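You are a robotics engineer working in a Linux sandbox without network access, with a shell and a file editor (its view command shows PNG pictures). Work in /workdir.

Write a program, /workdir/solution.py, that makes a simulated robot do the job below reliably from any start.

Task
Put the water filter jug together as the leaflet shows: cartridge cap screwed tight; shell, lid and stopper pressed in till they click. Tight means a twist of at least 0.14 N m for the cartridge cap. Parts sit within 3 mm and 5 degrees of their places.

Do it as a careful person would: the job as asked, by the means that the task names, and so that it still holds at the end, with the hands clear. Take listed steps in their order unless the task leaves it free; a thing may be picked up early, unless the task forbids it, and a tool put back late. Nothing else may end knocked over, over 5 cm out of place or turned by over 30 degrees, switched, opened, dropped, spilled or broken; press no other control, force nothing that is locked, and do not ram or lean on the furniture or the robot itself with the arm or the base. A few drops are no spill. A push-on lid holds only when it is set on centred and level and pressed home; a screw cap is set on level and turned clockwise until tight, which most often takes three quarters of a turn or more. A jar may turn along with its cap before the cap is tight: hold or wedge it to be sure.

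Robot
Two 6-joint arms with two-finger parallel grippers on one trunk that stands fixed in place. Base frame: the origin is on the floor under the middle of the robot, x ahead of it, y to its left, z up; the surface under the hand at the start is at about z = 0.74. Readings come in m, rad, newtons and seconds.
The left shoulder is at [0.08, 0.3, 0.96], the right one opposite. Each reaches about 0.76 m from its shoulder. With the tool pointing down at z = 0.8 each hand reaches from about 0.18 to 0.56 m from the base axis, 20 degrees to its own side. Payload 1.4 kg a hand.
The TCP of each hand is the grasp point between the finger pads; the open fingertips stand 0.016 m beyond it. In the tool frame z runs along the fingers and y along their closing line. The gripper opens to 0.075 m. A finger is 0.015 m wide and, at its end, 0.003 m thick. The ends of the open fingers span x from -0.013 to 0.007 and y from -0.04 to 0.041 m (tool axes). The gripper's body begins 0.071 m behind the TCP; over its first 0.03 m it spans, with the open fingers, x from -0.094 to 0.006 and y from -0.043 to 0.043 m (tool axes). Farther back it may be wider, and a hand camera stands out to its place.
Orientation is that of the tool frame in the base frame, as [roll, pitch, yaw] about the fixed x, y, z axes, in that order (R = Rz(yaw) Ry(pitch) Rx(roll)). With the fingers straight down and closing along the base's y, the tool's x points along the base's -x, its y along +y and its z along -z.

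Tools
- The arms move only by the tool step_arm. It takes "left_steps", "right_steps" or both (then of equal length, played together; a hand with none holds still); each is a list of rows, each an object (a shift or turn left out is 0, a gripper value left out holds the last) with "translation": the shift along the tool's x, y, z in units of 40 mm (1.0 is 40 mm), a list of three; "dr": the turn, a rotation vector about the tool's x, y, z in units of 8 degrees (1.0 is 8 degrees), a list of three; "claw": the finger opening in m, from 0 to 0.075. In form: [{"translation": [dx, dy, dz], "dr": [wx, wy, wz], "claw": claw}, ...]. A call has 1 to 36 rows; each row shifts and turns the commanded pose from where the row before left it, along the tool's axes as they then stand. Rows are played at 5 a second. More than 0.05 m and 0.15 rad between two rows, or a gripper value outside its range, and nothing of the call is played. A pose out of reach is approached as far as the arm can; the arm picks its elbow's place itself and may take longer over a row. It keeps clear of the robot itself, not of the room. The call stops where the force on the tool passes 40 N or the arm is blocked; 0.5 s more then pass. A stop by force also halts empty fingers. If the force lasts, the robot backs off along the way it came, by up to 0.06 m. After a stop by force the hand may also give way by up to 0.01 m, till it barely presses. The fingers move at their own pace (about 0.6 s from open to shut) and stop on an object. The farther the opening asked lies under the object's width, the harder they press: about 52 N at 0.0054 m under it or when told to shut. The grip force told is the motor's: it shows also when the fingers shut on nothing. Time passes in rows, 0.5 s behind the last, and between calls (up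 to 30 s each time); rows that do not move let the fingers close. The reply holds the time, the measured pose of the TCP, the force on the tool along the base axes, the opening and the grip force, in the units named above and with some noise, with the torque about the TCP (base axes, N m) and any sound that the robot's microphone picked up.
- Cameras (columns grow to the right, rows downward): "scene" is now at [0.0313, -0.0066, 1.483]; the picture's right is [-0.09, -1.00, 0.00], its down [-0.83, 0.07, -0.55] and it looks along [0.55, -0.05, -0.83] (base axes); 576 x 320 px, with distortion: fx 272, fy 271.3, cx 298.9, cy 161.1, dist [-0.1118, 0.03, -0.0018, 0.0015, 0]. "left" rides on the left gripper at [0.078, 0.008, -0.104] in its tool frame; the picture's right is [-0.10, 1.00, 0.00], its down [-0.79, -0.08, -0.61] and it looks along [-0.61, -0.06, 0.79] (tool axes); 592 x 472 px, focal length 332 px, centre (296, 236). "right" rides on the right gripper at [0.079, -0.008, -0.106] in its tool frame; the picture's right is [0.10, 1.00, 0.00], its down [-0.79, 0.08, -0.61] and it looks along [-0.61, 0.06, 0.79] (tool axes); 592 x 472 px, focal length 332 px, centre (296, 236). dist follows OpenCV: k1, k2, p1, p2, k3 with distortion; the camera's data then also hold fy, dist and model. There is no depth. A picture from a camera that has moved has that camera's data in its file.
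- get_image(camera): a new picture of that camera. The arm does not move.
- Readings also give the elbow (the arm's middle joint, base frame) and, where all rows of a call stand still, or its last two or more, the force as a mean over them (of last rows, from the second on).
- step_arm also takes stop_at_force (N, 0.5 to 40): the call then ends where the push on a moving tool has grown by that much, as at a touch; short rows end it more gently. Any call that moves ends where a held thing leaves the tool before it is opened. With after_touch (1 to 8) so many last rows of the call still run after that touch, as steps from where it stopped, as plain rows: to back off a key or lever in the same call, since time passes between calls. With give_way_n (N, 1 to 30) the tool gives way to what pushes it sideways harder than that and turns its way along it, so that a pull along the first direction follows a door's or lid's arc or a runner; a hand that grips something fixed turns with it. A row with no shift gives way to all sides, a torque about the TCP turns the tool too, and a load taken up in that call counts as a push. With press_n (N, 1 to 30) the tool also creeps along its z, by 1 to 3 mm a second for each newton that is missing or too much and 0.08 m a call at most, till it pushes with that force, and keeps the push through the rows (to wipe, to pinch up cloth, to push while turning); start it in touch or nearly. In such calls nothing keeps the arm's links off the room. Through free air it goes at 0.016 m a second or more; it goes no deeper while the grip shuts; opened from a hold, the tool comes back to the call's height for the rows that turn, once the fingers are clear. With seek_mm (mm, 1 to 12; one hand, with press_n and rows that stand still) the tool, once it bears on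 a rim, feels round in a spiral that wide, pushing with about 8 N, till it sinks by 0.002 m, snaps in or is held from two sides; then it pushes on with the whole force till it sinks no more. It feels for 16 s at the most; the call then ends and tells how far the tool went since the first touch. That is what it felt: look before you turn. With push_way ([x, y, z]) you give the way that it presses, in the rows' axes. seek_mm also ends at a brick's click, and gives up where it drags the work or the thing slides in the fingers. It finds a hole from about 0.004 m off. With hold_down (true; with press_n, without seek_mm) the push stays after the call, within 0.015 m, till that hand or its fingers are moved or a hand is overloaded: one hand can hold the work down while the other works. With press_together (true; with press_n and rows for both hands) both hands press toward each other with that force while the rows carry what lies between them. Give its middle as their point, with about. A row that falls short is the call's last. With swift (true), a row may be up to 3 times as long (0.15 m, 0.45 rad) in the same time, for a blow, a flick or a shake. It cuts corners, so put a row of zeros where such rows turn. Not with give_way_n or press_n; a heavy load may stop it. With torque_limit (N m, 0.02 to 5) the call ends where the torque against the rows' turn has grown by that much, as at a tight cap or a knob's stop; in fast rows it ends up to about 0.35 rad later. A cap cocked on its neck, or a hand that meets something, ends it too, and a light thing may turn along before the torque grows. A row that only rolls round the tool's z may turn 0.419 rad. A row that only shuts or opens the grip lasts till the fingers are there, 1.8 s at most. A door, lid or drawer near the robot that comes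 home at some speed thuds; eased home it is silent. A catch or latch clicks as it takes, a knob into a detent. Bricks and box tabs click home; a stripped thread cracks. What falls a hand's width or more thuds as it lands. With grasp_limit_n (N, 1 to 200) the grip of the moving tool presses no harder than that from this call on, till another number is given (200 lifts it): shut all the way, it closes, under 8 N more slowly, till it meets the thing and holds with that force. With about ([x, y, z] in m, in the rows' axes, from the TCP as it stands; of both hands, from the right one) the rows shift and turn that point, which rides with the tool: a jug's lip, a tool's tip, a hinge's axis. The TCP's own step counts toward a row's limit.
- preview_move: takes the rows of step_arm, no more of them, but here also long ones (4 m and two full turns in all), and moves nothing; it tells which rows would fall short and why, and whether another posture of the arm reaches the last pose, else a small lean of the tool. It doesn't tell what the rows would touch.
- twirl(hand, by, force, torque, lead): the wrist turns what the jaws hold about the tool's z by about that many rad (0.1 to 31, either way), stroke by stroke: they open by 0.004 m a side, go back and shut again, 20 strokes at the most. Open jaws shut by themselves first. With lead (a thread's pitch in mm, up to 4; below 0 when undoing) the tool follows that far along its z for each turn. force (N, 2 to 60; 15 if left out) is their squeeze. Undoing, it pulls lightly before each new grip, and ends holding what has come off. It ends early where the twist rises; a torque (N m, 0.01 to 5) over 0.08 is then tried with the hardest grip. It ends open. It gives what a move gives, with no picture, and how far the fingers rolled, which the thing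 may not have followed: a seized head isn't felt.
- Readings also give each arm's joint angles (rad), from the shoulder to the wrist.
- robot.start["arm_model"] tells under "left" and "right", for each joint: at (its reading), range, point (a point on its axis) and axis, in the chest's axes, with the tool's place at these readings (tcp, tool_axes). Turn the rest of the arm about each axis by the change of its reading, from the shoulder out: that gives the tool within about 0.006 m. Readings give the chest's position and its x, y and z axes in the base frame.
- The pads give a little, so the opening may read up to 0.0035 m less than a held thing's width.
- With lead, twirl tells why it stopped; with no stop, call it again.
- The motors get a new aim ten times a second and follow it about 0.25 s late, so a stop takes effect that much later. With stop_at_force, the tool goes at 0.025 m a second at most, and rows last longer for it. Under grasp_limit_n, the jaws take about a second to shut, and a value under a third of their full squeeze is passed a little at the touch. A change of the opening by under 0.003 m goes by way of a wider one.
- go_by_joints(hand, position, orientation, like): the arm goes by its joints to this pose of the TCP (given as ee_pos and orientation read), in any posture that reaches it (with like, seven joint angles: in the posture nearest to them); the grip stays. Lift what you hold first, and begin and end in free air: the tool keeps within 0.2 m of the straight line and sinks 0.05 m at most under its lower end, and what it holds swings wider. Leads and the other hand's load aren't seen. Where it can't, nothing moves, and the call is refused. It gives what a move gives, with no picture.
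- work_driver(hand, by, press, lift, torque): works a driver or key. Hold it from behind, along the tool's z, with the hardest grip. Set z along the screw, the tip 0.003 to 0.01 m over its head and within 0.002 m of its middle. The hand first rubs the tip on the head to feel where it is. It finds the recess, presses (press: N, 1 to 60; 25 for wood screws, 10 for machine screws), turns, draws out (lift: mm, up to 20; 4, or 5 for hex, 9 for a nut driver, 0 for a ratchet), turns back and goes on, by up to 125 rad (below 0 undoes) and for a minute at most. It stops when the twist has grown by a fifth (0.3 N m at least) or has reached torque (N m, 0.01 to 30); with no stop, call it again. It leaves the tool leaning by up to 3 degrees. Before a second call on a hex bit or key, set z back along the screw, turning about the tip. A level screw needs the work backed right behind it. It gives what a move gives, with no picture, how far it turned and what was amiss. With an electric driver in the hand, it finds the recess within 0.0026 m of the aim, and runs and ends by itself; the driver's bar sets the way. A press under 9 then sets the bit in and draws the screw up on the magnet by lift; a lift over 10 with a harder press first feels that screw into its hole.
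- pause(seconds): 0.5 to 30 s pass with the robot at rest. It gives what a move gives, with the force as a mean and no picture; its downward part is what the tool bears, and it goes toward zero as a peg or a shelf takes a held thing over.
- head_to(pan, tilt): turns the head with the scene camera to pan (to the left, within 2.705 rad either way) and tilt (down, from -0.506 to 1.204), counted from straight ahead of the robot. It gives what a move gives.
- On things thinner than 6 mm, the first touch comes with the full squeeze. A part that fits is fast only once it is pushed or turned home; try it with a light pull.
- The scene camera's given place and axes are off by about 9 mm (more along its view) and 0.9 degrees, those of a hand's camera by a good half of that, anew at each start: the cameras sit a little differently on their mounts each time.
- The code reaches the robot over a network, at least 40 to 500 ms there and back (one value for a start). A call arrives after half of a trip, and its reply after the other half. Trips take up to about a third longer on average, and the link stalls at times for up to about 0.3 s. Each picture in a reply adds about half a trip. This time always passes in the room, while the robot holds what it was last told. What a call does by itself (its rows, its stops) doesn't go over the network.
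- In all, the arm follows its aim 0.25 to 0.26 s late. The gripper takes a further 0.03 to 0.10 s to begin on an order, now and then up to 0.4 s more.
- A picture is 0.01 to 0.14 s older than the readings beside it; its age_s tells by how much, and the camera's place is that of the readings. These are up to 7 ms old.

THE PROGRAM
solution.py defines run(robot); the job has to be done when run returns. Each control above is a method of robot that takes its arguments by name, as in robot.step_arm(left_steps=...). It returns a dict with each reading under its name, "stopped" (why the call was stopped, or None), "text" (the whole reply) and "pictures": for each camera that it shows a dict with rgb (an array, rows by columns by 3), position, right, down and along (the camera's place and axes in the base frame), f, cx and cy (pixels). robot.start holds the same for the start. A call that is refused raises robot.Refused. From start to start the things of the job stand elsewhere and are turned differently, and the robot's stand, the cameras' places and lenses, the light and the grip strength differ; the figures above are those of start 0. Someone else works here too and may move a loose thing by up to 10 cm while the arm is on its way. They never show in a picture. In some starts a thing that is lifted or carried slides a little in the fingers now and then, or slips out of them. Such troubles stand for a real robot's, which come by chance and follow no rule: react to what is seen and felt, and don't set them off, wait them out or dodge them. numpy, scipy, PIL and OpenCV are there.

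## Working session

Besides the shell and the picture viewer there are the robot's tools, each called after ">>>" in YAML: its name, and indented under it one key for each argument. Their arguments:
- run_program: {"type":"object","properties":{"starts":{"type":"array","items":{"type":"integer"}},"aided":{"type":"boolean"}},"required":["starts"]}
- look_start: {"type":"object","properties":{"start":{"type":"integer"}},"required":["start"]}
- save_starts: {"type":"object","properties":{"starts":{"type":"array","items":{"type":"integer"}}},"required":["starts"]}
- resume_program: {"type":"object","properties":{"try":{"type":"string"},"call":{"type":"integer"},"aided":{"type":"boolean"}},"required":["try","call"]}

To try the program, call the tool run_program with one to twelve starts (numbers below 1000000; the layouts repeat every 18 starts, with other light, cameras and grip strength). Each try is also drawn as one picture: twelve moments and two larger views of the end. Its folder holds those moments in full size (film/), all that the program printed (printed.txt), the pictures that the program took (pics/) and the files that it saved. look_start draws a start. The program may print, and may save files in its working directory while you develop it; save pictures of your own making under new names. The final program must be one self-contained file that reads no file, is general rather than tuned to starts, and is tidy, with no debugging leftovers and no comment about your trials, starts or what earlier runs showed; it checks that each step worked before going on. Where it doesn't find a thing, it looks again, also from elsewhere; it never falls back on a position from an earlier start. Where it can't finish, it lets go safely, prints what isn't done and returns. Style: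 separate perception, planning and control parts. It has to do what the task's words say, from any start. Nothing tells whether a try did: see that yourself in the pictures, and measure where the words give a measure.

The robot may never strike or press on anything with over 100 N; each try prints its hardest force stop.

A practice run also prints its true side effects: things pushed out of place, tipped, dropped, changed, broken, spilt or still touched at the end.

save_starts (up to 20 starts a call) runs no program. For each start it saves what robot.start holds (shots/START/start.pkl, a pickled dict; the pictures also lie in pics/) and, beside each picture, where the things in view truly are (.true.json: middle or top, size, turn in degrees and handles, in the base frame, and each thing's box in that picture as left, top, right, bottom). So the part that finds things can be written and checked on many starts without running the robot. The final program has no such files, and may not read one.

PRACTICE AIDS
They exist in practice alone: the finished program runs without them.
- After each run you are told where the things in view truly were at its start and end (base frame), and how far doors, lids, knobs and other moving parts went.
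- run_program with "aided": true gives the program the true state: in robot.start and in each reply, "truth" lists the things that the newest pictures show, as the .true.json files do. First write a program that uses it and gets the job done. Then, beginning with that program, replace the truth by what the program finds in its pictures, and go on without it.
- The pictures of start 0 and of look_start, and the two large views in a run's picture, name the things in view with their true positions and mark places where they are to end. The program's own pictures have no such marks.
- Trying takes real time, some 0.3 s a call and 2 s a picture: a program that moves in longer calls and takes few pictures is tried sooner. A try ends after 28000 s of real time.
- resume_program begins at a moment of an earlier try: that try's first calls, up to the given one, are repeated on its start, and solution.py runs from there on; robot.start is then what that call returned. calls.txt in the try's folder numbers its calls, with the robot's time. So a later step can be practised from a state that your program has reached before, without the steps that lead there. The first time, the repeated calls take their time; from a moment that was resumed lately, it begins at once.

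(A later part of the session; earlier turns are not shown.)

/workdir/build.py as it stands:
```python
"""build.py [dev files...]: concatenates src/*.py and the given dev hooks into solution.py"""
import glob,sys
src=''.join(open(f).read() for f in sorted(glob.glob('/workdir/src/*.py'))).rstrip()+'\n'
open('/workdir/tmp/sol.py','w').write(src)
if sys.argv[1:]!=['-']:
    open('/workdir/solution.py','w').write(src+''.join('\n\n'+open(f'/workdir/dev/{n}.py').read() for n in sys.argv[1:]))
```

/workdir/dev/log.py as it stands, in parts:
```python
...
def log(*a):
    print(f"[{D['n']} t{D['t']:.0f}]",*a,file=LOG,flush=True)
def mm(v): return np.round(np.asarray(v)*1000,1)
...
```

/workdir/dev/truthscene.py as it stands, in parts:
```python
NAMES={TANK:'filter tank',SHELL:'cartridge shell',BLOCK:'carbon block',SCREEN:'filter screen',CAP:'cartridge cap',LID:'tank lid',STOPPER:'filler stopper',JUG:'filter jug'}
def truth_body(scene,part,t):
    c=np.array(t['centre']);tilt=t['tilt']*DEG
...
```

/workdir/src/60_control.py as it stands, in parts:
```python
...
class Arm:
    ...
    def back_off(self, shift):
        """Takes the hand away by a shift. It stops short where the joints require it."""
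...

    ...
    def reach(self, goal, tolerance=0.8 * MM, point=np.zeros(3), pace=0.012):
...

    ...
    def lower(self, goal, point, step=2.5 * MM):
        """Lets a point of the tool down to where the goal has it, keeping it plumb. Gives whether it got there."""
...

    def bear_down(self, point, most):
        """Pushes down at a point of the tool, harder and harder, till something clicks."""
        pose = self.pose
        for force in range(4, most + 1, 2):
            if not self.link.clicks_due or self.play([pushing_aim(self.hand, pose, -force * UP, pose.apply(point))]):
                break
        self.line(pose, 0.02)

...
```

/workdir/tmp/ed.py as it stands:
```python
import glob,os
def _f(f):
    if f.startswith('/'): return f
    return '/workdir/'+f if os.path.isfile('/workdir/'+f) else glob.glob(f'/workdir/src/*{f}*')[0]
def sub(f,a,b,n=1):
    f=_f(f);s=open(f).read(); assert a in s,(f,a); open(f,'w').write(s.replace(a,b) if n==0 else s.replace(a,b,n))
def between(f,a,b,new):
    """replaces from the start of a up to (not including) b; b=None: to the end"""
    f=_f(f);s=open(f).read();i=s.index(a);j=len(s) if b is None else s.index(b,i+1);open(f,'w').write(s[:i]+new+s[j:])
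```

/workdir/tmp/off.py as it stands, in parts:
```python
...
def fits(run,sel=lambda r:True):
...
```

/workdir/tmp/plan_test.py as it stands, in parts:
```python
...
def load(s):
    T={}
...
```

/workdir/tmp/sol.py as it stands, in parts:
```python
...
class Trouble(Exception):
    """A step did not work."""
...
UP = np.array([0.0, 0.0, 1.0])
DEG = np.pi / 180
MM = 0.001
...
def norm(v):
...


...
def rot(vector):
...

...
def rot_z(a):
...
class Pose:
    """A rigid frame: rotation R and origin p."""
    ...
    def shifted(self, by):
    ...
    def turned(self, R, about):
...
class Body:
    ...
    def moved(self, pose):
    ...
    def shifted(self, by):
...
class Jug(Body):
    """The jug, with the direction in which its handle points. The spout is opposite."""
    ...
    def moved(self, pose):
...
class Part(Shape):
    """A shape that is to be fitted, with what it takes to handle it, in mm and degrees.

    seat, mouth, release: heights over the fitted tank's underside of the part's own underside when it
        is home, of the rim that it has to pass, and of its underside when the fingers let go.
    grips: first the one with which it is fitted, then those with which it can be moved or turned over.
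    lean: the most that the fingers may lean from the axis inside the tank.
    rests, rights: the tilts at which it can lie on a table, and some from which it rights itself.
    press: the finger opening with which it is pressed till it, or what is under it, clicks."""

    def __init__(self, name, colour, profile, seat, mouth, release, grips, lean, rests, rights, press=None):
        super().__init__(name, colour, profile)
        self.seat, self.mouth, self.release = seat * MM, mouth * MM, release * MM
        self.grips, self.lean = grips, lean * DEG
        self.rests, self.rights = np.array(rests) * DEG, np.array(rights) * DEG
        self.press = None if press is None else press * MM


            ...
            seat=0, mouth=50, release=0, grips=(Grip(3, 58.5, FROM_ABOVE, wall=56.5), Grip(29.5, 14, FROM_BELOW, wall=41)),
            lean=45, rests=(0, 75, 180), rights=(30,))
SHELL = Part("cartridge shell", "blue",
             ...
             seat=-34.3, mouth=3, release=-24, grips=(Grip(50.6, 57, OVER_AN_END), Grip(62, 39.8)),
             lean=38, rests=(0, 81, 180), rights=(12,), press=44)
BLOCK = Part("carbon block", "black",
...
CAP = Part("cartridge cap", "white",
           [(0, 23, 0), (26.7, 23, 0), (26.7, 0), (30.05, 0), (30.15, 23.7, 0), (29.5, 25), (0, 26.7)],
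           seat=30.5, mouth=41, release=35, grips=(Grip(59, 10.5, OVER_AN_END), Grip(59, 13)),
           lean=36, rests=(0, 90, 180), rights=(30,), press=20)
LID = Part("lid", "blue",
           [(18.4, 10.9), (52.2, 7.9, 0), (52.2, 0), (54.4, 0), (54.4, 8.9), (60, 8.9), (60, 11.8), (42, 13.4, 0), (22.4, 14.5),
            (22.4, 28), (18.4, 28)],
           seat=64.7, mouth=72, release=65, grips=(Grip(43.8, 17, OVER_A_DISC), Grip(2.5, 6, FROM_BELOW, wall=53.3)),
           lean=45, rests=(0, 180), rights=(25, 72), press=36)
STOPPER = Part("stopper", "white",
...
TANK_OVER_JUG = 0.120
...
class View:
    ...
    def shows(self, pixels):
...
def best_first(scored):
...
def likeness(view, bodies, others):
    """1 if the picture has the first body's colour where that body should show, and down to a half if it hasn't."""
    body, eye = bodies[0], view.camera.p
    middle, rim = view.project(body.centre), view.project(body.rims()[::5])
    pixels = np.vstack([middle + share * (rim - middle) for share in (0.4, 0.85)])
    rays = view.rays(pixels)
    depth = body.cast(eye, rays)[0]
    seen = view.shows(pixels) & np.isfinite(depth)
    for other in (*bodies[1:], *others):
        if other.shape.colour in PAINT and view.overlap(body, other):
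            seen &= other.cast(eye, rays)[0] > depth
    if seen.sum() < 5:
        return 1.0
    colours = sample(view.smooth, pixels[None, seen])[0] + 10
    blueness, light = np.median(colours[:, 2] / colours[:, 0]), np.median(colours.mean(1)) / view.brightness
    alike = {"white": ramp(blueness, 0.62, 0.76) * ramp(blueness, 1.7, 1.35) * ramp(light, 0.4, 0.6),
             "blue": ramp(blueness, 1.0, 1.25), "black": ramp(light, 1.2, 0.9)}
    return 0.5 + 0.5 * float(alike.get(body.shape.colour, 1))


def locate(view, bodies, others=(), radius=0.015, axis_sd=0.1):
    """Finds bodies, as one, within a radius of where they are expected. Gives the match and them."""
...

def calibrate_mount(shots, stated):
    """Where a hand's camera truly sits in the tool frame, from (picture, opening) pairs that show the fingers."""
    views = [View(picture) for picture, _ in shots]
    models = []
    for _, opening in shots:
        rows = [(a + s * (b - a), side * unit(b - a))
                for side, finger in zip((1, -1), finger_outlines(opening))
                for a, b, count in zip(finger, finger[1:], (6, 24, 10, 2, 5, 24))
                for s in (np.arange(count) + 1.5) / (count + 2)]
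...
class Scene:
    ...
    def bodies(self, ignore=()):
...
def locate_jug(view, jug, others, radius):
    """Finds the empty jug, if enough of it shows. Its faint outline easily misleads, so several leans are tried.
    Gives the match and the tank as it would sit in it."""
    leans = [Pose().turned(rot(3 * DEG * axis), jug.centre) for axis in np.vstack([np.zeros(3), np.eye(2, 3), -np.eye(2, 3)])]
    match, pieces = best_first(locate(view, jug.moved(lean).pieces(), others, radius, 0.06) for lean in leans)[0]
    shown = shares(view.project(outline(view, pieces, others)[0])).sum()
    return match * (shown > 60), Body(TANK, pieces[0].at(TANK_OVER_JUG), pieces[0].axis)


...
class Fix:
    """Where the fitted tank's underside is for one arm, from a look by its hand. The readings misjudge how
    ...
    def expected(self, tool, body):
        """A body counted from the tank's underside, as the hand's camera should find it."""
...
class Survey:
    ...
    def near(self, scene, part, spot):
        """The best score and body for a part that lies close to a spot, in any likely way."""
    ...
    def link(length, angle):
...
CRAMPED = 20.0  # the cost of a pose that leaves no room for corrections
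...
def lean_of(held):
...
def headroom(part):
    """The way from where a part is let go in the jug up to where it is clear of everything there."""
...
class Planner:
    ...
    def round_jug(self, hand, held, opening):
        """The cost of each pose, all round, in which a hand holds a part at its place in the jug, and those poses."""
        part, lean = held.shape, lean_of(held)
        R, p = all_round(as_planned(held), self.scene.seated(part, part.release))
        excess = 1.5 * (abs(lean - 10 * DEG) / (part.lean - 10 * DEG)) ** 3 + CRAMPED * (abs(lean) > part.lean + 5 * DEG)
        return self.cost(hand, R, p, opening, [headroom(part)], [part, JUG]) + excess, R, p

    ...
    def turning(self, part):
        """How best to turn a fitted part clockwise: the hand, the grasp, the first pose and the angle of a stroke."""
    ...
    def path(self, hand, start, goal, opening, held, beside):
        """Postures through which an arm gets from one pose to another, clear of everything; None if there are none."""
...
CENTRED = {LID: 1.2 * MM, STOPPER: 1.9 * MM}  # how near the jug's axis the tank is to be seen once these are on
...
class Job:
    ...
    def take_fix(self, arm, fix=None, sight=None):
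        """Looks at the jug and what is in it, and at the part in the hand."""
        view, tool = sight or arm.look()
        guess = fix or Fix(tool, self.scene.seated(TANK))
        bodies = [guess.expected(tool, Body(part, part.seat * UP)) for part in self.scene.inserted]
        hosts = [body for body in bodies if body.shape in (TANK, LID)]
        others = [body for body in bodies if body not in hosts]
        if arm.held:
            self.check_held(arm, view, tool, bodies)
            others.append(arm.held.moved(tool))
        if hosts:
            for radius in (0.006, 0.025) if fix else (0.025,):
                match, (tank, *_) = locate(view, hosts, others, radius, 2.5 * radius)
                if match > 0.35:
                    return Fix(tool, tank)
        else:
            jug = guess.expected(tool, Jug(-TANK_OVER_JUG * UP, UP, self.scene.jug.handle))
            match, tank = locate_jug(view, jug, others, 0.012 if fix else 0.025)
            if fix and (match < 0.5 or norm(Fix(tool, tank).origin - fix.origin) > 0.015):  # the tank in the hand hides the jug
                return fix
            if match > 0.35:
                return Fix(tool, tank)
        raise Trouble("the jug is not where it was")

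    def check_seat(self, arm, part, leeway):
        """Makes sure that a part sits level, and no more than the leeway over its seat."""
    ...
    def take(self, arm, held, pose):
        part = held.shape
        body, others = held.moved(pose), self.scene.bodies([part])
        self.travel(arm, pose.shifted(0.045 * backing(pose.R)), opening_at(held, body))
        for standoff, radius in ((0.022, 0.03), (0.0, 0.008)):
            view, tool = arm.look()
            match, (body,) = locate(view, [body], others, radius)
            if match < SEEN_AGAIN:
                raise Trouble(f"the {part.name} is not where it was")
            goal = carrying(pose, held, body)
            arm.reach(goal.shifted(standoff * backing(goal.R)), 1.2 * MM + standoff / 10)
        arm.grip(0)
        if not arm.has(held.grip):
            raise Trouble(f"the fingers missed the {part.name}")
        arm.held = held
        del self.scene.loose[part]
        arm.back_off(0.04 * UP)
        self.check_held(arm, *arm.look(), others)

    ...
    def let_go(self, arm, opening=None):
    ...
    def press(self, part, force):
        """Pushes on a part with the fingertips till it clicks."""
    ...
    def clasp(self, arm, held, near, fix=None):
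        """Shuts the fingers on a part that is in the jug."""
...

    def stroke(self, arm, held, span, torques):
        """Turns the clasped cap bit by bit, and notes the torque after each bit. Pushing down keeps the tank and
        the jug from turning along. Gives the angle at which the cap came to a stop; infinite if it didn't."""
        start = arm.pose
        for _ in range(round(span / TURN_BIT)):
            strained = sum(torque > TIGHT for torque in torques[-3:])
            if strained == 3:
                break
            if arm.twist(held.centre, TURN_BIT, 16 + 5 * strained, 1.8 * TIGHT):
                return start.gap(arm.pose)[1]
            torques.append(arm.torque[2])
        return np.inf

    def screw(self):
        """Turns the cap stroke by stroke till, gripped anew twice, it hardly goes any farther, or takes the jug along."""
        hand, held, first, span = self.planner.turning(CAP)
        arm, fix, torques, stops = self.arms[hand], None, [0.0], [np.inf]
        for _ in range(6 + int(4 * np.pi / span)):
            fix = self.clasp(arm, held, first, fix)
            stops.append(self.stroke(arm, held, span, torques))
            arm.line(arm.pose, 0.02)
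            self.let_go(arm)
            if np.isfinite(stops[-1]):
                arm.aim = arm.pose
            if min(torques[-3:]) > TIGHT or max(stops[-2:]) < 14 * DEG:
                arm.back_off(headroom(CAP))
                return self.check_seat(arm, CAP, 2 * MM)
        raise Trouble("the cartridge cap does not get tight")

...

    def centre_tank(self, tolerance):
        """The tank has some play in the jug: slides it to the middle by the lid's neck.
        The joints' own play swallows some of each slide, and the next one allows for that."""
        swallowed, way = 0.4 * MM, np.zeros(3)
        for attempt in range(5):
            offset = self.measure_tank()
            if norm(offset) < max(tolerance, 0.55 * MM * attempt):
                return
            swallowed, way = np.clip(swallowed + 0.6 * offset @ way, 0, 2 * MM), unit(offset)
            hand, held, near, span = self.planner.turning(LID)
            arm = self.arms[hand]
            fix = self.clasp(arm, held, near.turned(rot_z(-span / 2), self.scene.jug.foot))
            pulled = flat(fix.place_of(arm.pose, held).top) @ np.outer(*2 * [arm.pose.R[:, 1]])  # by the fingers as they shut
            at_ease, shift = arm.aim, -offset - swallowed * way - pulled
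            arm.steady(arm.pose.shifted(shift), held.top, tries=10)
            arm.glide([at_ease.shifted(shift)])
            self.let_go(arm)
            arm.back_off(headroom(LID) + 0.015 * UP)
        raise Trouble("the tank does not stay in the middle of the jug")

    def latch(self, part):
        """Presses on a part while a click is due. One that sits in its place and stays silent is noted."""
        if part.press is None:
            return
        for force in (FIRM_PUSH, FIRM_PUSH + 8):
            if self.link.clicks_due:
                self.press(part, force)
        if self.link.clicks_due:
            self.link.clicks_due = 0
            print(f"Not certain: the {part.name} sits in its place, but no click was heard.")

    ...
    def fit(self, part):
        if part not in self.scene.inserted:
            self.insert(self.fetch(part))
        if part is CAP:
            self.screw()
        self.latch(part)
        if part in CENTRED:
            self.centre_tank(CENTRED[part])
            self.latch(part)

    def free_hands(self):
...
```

View /workdir/tmp/v1.png

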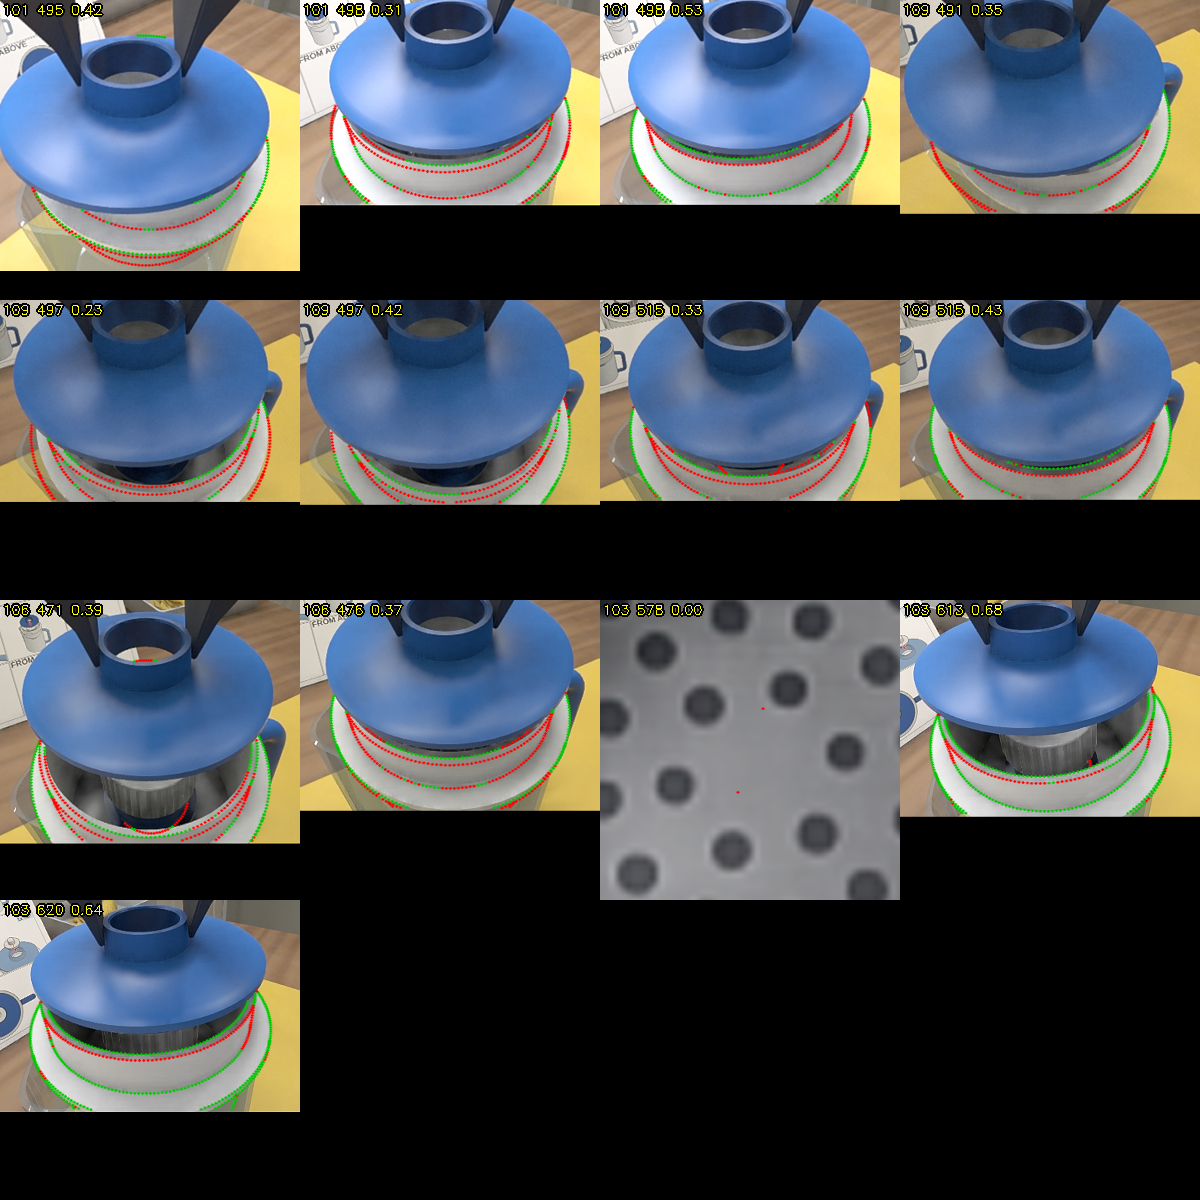

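```bash
cd /workdir/tmp; cat > d22.py <<'EOF'
from off import *
ims=[]
for d in sorted(glob.glob('/workdir/runs/019*')+glob.glob('/workdir/runs/020*')):
  run=os.path.basename(d);seen=set()
  allf=pickle.load(open(d+'/fits.pkl','rb'))
  for v,r in fits(run,lambda r:r['label']=='take_fix' and r['name']=='tank' and r['others'] and r['others'][-1][0]=='lid' and r['match']>0):
    if r['pic'] in seen: continue
    seen.add(r['pic'])
    nxt=next(f for f in allf if f['pic']>r['pic'] and f['label']=='take_fix' and len(f['found'])==2)
    t0=time.time();b=r['start'][0]
    leans = [Pose().turned(rot(3 * DEG * axis), b.centre) for axis in np.vstack([np.zeros(3), np.eye(2, 3), -np.eye(2, 3)])]
    res=best_first(locate(v,[b.moved(l)],r['others'],0.025,0.06) for l in leans)
    m,f=res[0];ref=nxt['found'][0]
    print(run[-3:],r['pic'],f"{r['match']:.2f}",mm(r['found'][0].foot-ref[1]),np.round((r['found'][0].axis-ref[2])[:2]/DEG,1),f"| {m:.2f}",mm(f[0].foot-ref[1]),np.round((f[0].axis-ref[2])[:2]/DEG,1),f'{time.time()-t0:.1f}s')
EOF
OMP_NUM_THREADS=1 python d22.py
```

```text
t71 550 0.45 [-0.8 -0.   1.8] [-0.1  0.1] | 0.45 [-0.8 -0.   1.7] [-0.1  0. ] 1.8s
t71 555 0.54 [-1.   0.2  2.6] [-0.1 -0.1] | 0.54 [-1.   0.2  2.6] [-0.1 -0.1] 1.8s
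t79 647 0.59 [0.3 0.6 1. ] [ 0.1 -0.3] | 0.59 [0.3 0.6 1. ] [ 0.1 -0.3] 1.8s
t79 652 0.60 [0.  0.4 1.9] [-0.1  0. ] | 0.60 [0.  0.4 1.9] [-0.2  0. ] 1.9s
t80 573 0.66 [-0.2  0.8  1.2] [ 0.1 -0.2] | 0.66 [-0.2  0.8  1.2] [ 0.1 -0.2] 1.8s
t80 578 0.59 [1.2 0.7 1.8] [-0.  0.] | 0.58 [1.2 0.7 1.8] [-0.  0.] 2.0s
t81 481 0.65 [1.2 0.8 0. ] [ 0.2 -0.2] | 0.69 [ 1.2  0.8 -0. ] [ 0.3 -0.2] 1.8s
t81 486 0.52 [ 0.6 -0.6  1.6] [0. 0.] | 0.52 [ 0.6 -0.6  1.6] [-0.  0.] 1.8s
t83 523 0.41 [0.3 1.3 0.9] [0.2 0.2] | 0.42 [0.3 1.3 0.9] [0.2 0.2] 1.8s
t83 528 0.53 [-0.8  1.   1.8] [0.1 0.1] | 0.53 [-0.8  1.   1.8] [0.1 0.1] 1.9s
t86 510 0.76 [-0.7  0.1  1.2] [-0.  -0.7] | 0.76 [-0.8  0.1  1.2] [ 0.  -0.7] 1.2s
t86 514 0.87 [-0.4  1.2  1.8] [-0.  -0.7] | 0.89 [1.7 1.4 2.4] [-2.9 -0.8] 1.2s
t87 468 0.72 [-0.7 -0.3  1.5] [0. 0.] | 0.72 [-0.7 -0.3  1.5] [0. 0.] 1.6s
t87 472 0.59 [0.1 0.7 1.5] [0.1 0. ] | 0.59 [0.1 0.7 1.4] [ 0.1 -0. ] 1.8s
t89 527 0.40 [ 2.1 -3.1  2. ] [-3.1  2.7] | 0.41 [-0.6 -0.4 -0.3] [-0.  -0.4] 1.6s
t89 532 0.41 [ 3.  -2.4  3.7] [-3.2  2.6] | 0.45 [ 0.7 -0.7  2.3] [-0.7  0.6] 1.6s
t91 535 0.51 [0.9 2.  1.8] [-1.  -0.3] | 0.51 [0.2 1.8 0.7] [-0.1 -0.3] 1.6s
t91 539 0.52 [-0.9  1.2  2.8] [-0.1  0. ] | 0.51 [-1.   1.2  2.7] [-0.  0.] 1.9s
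t92 489 0.62 [0.7 2.1 2.2] [-0.1 -0.3] | 0.62 [0.7 2.  2.2] [-0.1 -0.3] 1.9s
t92 494 0.55 [0.4 2.2 2. ] [-0.1 -0.3] | 0.55 [0.4 2.2 2. ] [-0.1 -0.3] 2.0s
t94 499 0.46 [-0.9 -1.2  1.1] [0.2 0.3] | 0.45 [-0.9 -1.2  1.1] [0.1 0.3] 1.8s
t94 504 0.49 [-0.9 -0.6  1.7] [0. 0.] | 0.49 [-0.9 -0.6  1.7] [ 0. -0.] 1.9s
t95 603 0.47 [ 1.  -0.2  1.5] [-0.9  1.3] | 0.51 [1.7 0.3 2.8] [-1.8  0.8] 1.8s
t95 608 0.49 [-0.6  0.2  3.2] [-0.2  0.4] | 0.50 [-0.8  0.4  2.9] [-0.   0.2] 1.9s
100 499 0.53 [1.  0.6 0.7] [ 0.1 -0.1] | 0.53 [1.  0.6 0.7] [ 0.1 -0.1] 1.9s
100 503 0.52 [-0.4 -0.4  2. ] [-0.  -0.1] | 0.52 [-0.4 -0.4  2. ] [-0.  -0.1] 2.0s
101 495 0.42 [ 4.1 -1.6  6.3] [-4.7  3.2] | 0.45 [ 0.1 -0.1 -0.1] [0.6 0. ] 1.9s
101 498 0.31 [ 4.8 -2.3  8.3] [-4.4  3.4] | 0.53 [0.8 0.5 4.3] [-0.2  0.2] 2.0s
102 569 0.63 [-0.6  0.1  1.3] [-0. -0.] | 0.63 [-0.6  0.1  1.3] [-0. -0.] 2.2s
102 574 0.59 [0.2 0.6 1.9] [-0.1  0.1] | 0.59 [0.2 0.6 1.9] [-0.1  0.1] 2.3s
103 613 0.68 [-1.5 -0.7 -0.2] [0.4 0.1] | 0.68 [-1.5 -0.7 -0.2] [0.4 0.1] 2.2s
103 620 0.64 [-0.   0.8  1.3] [0.1 0.2] | 0.64 [-0.   0.8  1.3] [0.1 0.2] 2.4s
104 506 0.74 [-0.5  0.2  1.5] [-0.2 -0.5] | 0.74 [-0.5  0.2  1.5] [-0.2 -0.5] 1.3s
104 510 0.88 [-0.7  0.7  2. ] [-0.2 -0.5] | 0.90 [-0.5  4.   3.9] [-0.5 -4.5] 1.3s
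105 457 0.63 [-1.  -0.5  1.9] [0.3 0. ] | 0.64 [-1.  -0.5  1.9] [0.3 0. ] 1.9s
105 461 0.56 [-1.3 -0.7  2.4] [0.3 0. ] | 0.56 [-1.3 -0.7  2.3] [0.3 0. ] 2.1s
106 471 0.39 [ 3.1 -1.8  2.3] [-3.2  1.9] | 0.39 [ 3.  -1.8  2.3] [-3.1  1.9] 2.0s
106 476 0.37 [ 4.1 -1.1  2.6] [-3.1  1.8] | 0.54 [1.4 0.4 1.8] [-0.2  0.1] 2.2s
107 565 0.51 [-1.2 -0.2  1.1] [ 0.3 -0.2] | 0.51 [-1.2 -0.2  1.1] [ 0.3 -0.2] 2.0s
107 569 0.53 [-1.7 -0.5  2. ] [-0.  -0.1] | 0.53 [-1.7 -0.5  2.1] [-0.  -0.1] 2.0s
108 547 0.44 [-0.1  1.1  2.2] [-0.2  0. ] | 0.45 [-0.1  1.1  2.2] [-0.2  0. ] 2.0s
108 550 0.53 [-0.   1.3  2.1] [-0.1  0. ] | 0.53 [-0.   1.3  2.1] [-0.1  0. ] 1.9s
109 491 0.35 [-7.2  6.9  6.5] [ 4.1 -0.6] | 0.42 [-2.6 -2.3 -4.2] [3.  1.8] 1.7s
109 497 0.23 [-6.7  2.8  0.5] [ 4.  -0.8] | 0.52 [ 0.1 -0.8  0.1] [-0.2 -0.2] 1.8s
109 515 0.33 [ 1.  -1.6  6. ] [-3.3  3.2] | 0.44 [-1.5  0.9  3.4] [-0.2  0.1] 1.8s
110 473 0.64 [-0.3  0.7  1.7] [0.2 0. ] | 0.64 [-0.3  0.7  1.7] [0.2 0. ] 2.0s
110 477 0.57 [-0.3 -0.1  2.2] [-0.1  0. ] | 0.57 [-0.3 -0.1  2.2] [-0.1  0. ] 2.1s
111 503 0.67 [1.2 1.3 1.2] [0. 0.] | 0.67 [1.2 1.3 1.2] [0. 0.] 2.0s
111 507 0.66 [-0.   0.2  2. ] [-0.1  0.1] | 0.66 [-0.   0.2  2. ] [-0.1  0.1] 2.1s
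```

```bash
cd /workdir/tmp; cat > e_.py <<'EOF'
from ed import *
sub('20_','if seen.sum() < 5:','if seen.mean() < 0.1:')
sub('20_','''def calibrate_mount(''','''def locate_thoroughly(view, bodies, others, radius):
    """Finds bodies whose outline is faint or mostly hidden. That easily misleads, so several leans are tried."""
    leans = [Pose().turned(rot(3 * DEG * axis), bodies[0].centre) for axis in np.vstack([np.zeros(3), np.eye(2, 3), -np.eye(2, 3)])]
    return best_first(locate(view, [body.moved(lean) for body in bodies], others, radius, 0.06) for lean in leans)[0]


def calibrate_mount(''')
between('30_','    """Finds the empty jug','    shown = ','''    """Finds the empty jug, if enough of it shows. Gives the match and the tank as it would sit in it."""
    match, pieces = locate_thoroughly(view, jug.pieces(), others, radius)
''')
between('70_','        if hosts:\n','        raise Trouble("the jug is not where it was")','''        if hosts:
            radius = 0.006 if fix else 0.025
            match, (tank, *_) = locate(view, hosts, others, radius, 2.5 * radius)
            if match < 0.5:
                match, (tank, *_) = locate_thoroughly(view, hosts, others, 0.025)
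        else:
            jug = guess.expected(tool, Jug(-TANK_OVER_JUG * UP, UP, self.scene.jug.handle))
            match, tank = locate_jug(view, jug, others, 0.012 if fix else 0.025)
            if fix and (match < 0.5 or norm(Fix(tool, tank).origin - fix.origin) > 0.015):  # the tank in the hand hides the jug
                return fix
        if match < 0.35:
            raise Trouble("the jug is not where it was")
        return Fix(tool, tank)
@@''')
sub('70_','@@        raise Trouble("the jug is not where it was")\n','')
# lean ranges
sub('10_','    lean: the most that the fingers may lean from the axis inside the tank.','    leans: the least and the most that the fingers may lean from the axis at the jug, to keep clear of the tank and see it.')
sub('10_','grips, lean, rests, rights, press=None):','grips, leans, rests, rights, press=None):')
sub('10_','self.grips, self.lean = grips, lean * DEG','self.grips, self.leans = grips, np.array(leans) * DEG')
sub('10_','lean=45, rests=(0, 180), rights=(25, 72)','leans=(21, 45), rests=(0, 180), rights=(25, 72)')
sub('10_','lean=45,','leans=(-25, 45),',0);sub('10_','lean=38,','leans=(-18, 38),');sub('10_','lean=36,','leans=(-16, 36),')
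sub('50_','''        part, lean = held.shape, lean_of(held)
''','''        part = held.shape
''')
sub('50_','''        excess = 1.5 * (abs(lean - 10 * DEG) / (part.lean - 10 * DEG)) ** 3 + CRAMPED * (abs(lean) > part.lean + 5 * DEG)
''','''        lean, allowed = abs(lean_of(held) - part.leans.mean()), np.ptp(part.leans) / 2
        excess = 1.5 * min(lean / allowed, 2) ** 3 + CRAMPED * (lean > allowed + 5 * DEG)
''')
# reseat
sub('60_','''    def bear_down(''','''    def joggle(self, point):
        """Lifts what the fingers hold a little, and sets it back: a catch that has sprung takes only from farther out."""
        home = self.pose
        self.reach(home.shifted(4.5 * MM * UP), point=point)
        self.lower(home, point)

    def bear_down(''')
sub('70_','''            fix = self.clasp(arm, held, first, fix)
''','''            fix = self.clasp(arm, held, first, fix)
            if self.link.clicks_due:
                arm.joggle(held.foot)
''')
sub('70_','''    def stroke(''','''    def take_hold(self, part):
        """Clasps a part in the jug where that is easiest. Gives the arm, the grasp and the fix."""
        hand, held, first, span = self.planner.turning(part)
        return self.arms[hand], held, self.clasp(self.arms[hand], held, first.turned(rot_z(-span / 2), self.scene.jug.foot))

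    def reseat(self, part, force):
        arm, held, _ = self.take_hold(part)
        arm.joggle(held.foot)
        arm.bear_down(held.top, force)
        self.let_go(arm)
        arm.back_off(headroom(part))
        self.check_seat(arm, part, 3 * MM)

    def stroke(''')
sub('70_','''            hand, held, near, span = self.planner.turning(LID)
            arm = self.arms[hand]
            fix = self.clasp(arm, held, near.turned(rot_z(-span / 2), self.scene.jug.foot))
''','''            arm, held, fix = self.take_hold(LID)
''')
sub('70_','''    def centre_tank(self, tolerance):
        """The tank has some play in the jug: slides it to the middle by the lid's neck.''','''    def centre_tank(self, topmost):
        """The tank has some play in the jug: slides it to the middle by the lid's neck.''')
sub('70_','max(tolerance, 0.55','max(CENTRED[topmost], 0.55')
sub('70_','''            arm.back_off(headroom(LID) + 0.015 * UP)
''','''            arm.back_off(headroom(LID) + 0.015 * UP)
            self.latch(topmost)
''')
sub('70_','''            if self.link.clicks_due:
                self.press(part, force)
''','''            for push in (self.press, self.reseat):
                if self.link.clicks_due:
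                    push(part, force)
''')
sub('70_','''            self.centre_tank(CENTRED[part])
            self.latch(part)
''','''            self.centre_tank(part)
''')
EOF
python e_.py; cd ..; grep -n "\.lean\b" src/* dev/* tmp/mock.py; cat mkres.py; cat dev/exp1.py; python mkres.py 020_start111 420; cat > dev/exp1.py <<'EOF'
def resumed(job):
    job.latch(CAP);log('due',job.link.clicks_due)
EOF
python build.py truthscene log state exp1
```

```text
"""mkres.py RUN CALL: writes dev/state.py with the snapshot"""
import pickle,sys
s=pickle.load(open(f'/workdir/runs/{sys.argv[1]}/states.pkl','rb'))[int(sys.argv[2])]
open('/workdir/dev/state.py','w').write('STATE='+repr(s)+'\n')
def yaws():
    T=D['truth'];y=[T[NAMES[p]]['yaw'] for p in (JUG,TANK,SHELL,CAP)]
    return f'jug {y[0]:.0f} tank-jug {(y[1]-y[0])%360:.0f} shell-tank {(y[2]-y[1])%360:.0f} cap-shell {(y[3]-y[2])%360:.0f}'
def resumed(job):
    hand, held, first, span = job.planner.turning(CAP)
    arm = job.arms[hand]; D['n']=371
    arm.aim = start = arm.pose
    push = 18
    pivot = start.apply(held.centre)
    arm.glide([pushing_aim(arm.hand, start, -f * UP, pivot) for f in np.linspace(0, push, 4)[1:]])
    for a in np.arange(3, 82, 3)*DEG:
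        arm.glide([pushing_aim(arm.hand, start.turned(rot_z(-a), pivot), -push * UP, pivot)])
        F,T=arm.force,arm.torque
        turned = -rotvec(arm.pose.R @ start.R.T)[2]
        arm.link.picture(hand)
        log(f'STEP {a/DEG:.0f} lag {(a-turned)/DEG:.2f}', F, np.round(T*100), yaws())
```

>>> resume_program:
  try: "020_start111"
  call: 420
  aided: true

```text
start 111: the program ran to its end; ended at 657 s after 65 calls; force stops 0; side effects: none; picture: runs/021_start111/film.png
truly, at the start (base frame, m): filter tank middle [0.422, 0.145, 0.792], turned -90.0 degrees; carbon block middle [0.401, -0.169, 0.787], turned 15.0 degrees; filter screen middle [0.378, -0.362, 0.757], turned -70.0 degrees; cartridge shell middle [0.542, -0.237, 0.777], turned 36.0 degrees; cartridge cap middle [0.525, -0.15, 0.762], turned 92.0 degrees; tank lid middle [0.32, 0.324, 0.766], turned -58.0 degrees; filler stopper middle [0.464, 0.337, 0.761], turned 121.0 degrees; filter jug middle [0.392, -0.035, 0.841], turned -90.0 degrees; filter board middle [0.392, -0.01, 0.748], turned -90.0 degrees; red napkin middle [0.653, 0.462, 0.775], its own corners [[0.611, 0.451, 0.753], [0.702, 0.397, 0.746], [0.78, 0.463, 0.763], [0.607, 0.568, 0.745]], 40% lying open; blue tea towel middle [0.707, 0.494, 0.759], its own corners [[0.594, 0.541, 0.747], [0.7, 0.498, 0.745], [0.86, 0.429, 0.746], [0.702, 0.374, 0.745]], 23% lying open; linen basket middle [0.727, 0.473, 0.772], turned 0.0 degrees; green dish cloth middle [0.789, 0.477, 0.772], its own corners [[0.716, 0.391, 0.755], [0.86, 0.402, 0.745], [0.81, 0.47, 0.803], [0.697, 0.542, 0.805]], 32% lying open; filter leaflet middle [0.749, 0.024, 0.873], turned -89.0 degrees
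truly, at the end (base frame, m): filter tank middle [0.392, -0.012, 0.912], turned -80.0 degrees; cartridge shell middle [0.392, -0.012, 0.88], turned 36.0 degrees; cartridge cap middle [0.392, -0.012, 0.92], turned -95.0 degrees; tank lid middle [0.319, 0.325, 0.765], turned -58.0 degrees; filler stopper middle [0.464, 0.338, 0.761], turned 121.0 degrees; filter jug middle [0.393, -0.035, 0.841], turned -91.0 degrees; filter board middle [0.392, -0.01, 0.748], turned -90.0 degrees; filter leaflet middle [0.749, 0.024, 0.873], turned -89.0 degrees
calls 485 sim 656 wall 148 cpu 3
```

```bash
cd /workdir; grep -vE "take_fix|FIX| seat " runs/021_start111/log.txt | sed -E 's/ +/ /g; s/\| carbon[^|]*\| screen[^|]*//; s/cartridge //g'; W=110 ./mv_ 021_start111 462 485
```

```text
[420 t0] press cap 
[422 t591] TRUTH jug [394.4 -9.5] -91.0 | tank [-2.4 -3.5 0. ] y-80 t0 | shell [ -3.4 -3.5 -32.5] y37 t0 | cap [-3.4 -3.5 31.7] y-94 t0
[427 t597] TRUTH jug [394.4 -9.5] -91.0 | tank [-2.4 -3.5 0. ] y-80 t0 | shell [ -3.4 -3.5 -32.5] y37 t0 | cap [-3.4 -3.5 31.7] y-94 t0
[438 t607] lower False miss [ 0.1 0.9 -12.7] -> [-1.5 -1.4 -1.5]
[451 t620] bear_down steps 12 due 1
[452 t622] check_seat right cap 0.0030
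[453 t622] TRUTH jug [394.4 -9.5] -91.0 | tank [-2.4 -3.5 0. ] y-80 t0 | shell [ -2.4 -2.5 -33.5] y37 t0 | cap [-2.4 -2.5 30.7] y-95 t0
[453 t622] SEAT cap 0.65 h 31.9 tilt 0.9
[453 t622] reseat cap 
[453 t622] take_hold cap
[453 t622] clasp right cap c[ 0.6 0. 15.1] ax[-19.6 -0. ] tilt160.0 
[455 t624] TRUTH jug [394.4 -9.5] -91.0 | tank [-2.4 -3.5 0. ] y-80 t0 | shell [ -2.4 -2.5 -33.5] y37 t0 | cap [-2.4 -2.5 30.7] y-95 t0
[461 t631] TRUTH jug [394.4 -9.5] -91.0 | tank [-2.4 -3.5 0. ] y-80 t0 | shell [ -2.4 -2.5 -33.5] y37 t0 | cap [-2.4 -2.5 30.7] y-95 t0
[479 t650] lower True miss [ 0.4 0. -4.8] -> [ 0. -0.4 -0.5]
[480 t651] TEXT heard: snap
[481 t652] bear_down steps 1 due 0
[484 t656] check_seat right cap 0.0030
[485 t656] TRUTH jug [393.4 -10.5] -91.0 | tank [-1.4 -1.5 0. ] y-80 t0 | shell [ -1.4 -1.5 -33.5] y36 t0 | cap [-1.4 -1.5 30.7] y-95 t0
[485 t656] SEAT cap 0.80 h 31.1 tilt 0.5
[485 t656] due 0
462 t632.9 r 2 p [391.7 -18.7 936.3] lag [2 3.1 3.2] [0.7 -0.6 0.4] F [0 -1 0.] T [-2 -1 -1] w70.7 dq [1 -1 -8
463 t634.0 r 2 p [391.4 -18.4 936.3] lag [1.6 3.1 2.2] [0.6 -0.5 0.4] F [0.5 -1.4 0.1] T [-3 -2 4] w70.7 dq [2
464 t635.0 r 2 p [391 -18 936.4] lag [1.5 2.9 1.1] [0.6 -0.5 0.4] F [1 0.7 0.6] T [-3 -1 2] w70.7 dq [2 -1 -1 
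465 t636.1 r 2 p [390.8 -18.2 935.2] lag [1.5 2.9 1.2] [0.6 -0.7 0.4] F [1.2 -0.7 0.3] T [1 -2 1] w70.7 dq [2 
466 t637.8 r 2 p [391 -18.5 935.1] lag [1.3 3.2 1.3] [0.7 -0.4 0.3] F [-2.2 -1.7 -0.9] T [1 -1 -3] w57.9 dq [2
467 t638.9 r 2 p [390.8 -18.3 935.1] lag [1.5 3 1.3] [0.7 -0.4 0.3] F [-1.9 -1.4 -1.2] T [1 0 0] w57.9 dq [2 0
468 t639.7 r 1 p [389.9 -18.8 936.2] lag [0.9 0.5 4 ] [0.5 -0.4 0.4] F [-4.3 -3.8 -3.1] T [7 -5 4] w57.9 dq [-
469 t640.8 r 2 p [389.7 -18.9 938.7] lag [1.9 1.1 4 ] [0.6 -0.8 0.3] F [-1.9 -2.5 -0.8] T [6 -5 2] w57.9 dq [0
470 t641.8 r 2 p [390.4 -19.1 938.3] lag [1.9 1.7 5 ] [0.8 -1.1 0.6] F [1.1 1.1 -0.7] T [-1 1 -1] w57.9 dq [0 
471 t642.9 r 2 p [390.3 -19 938.3] lag [2.5 2.4 5.9] [0.8 -1.1 0.6] F [0.3 -0.2 0 ] T [2 0 -2] w57.9 dq [1 -10
472 t643.9 r 2 p [389.9 -18.9 938.8] lag [3.4 2.9 6.4] [0.9 -1.2 0.5] F [0 0.1 -1 ] T [2 2 1] w57.9 dq [0 -8 -
473 t645.0 r 2 p [389.9 -18.9 938.8] lag [4.2 3.5 7 ] [1 -1.3 0.6] F [-1.3 -1.4 -2.3] T [4 2 3] w57.9 dq [0 -7
474 t646.0 r 2 p [390.8 -18 940 ] lag [4.2 3.3 6.4] [1 -1.3 0.6] F [-2.2 -1.5 -1.2] T [5 0 0] w57.9 dq [0 -7 -
475 t646.9 r 1 p [391 -17.7 939 ] lag [4.2 3 4.9] [1.1 -1.3 0.5] F [-0.6 -0.9 -0.4] T [0 4 0] w57.9 dq [-1 -9 
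476 t647.7 r 1 p [390.8 -17.2 937 ] lag [4.5 2.3 4.4] [1.1 -1.4 0.5] F [0.4 -0.2 0.7] T [-7 7 6] w57.9 dq [-3 
477 t648.6 r 1 p [391.3 -18 936.1] lag [4.3 2.7 3.4] [1.1 -1.3 0.6] F [0.7 2.1 1.1] T [-2 3 0] w57.9 dq [-2 -1
478 t649.4 r 1 p [391.5 -18.3 936 ] lag [4 3 2.6] [1.1 -1.3 0.6] F [1.6 0.7 1.9] T [-2 5 1] w57.9 dq [-1 -10 8
479 t650.3 r 1 p [391.1 -17.6 935.7] lag [4.2 2.5 2 ] [1 -1.3 0.6] F [2.6 2 4.8] T [-4 11 0] w57.9 dq [-2 -8 8
480 t651.4 r 1 p [389.7 -17.9 935 ] lag [-4.3 -4.7 -12.2] [-1.6 1.9 -0 ] F [4.2 1.5 6 ] T [8 -12 9] w57.9 dq [
481 t652.3 r 1 p [390.3 -18.1 935.3] lag [0.8 0.5 0.4] [0.2 -0.1 0.2] F [4.5 2.7 2.3] T [3 -3 12] w57.9 dq [-1
482 t653.2 r 1 p [390.3 -18.3 935 ] lag [0.8 0.7 0.7] [0.1 -0.1 0.2] F [1.5 0.8 1.2] T [4 -14 4] w57.9 dq [0 1
483 t654.4 r 2 p [388.9 -19.3 933.2] lag [2.2 1.7 2.5] [0.4 -0.5 0.1] F [0.8 -0.1 1 ] T [0 -1 4] w68.8 dq [0 1
484 t656.5 r 7 p [388.6 -19.3 991.5] lag [2.5 1.7 3.2] [0.4 -0.5 0.1] F [-6.6 -5.2 -4.1] T [5 -5 8] w68.8 dq [
```

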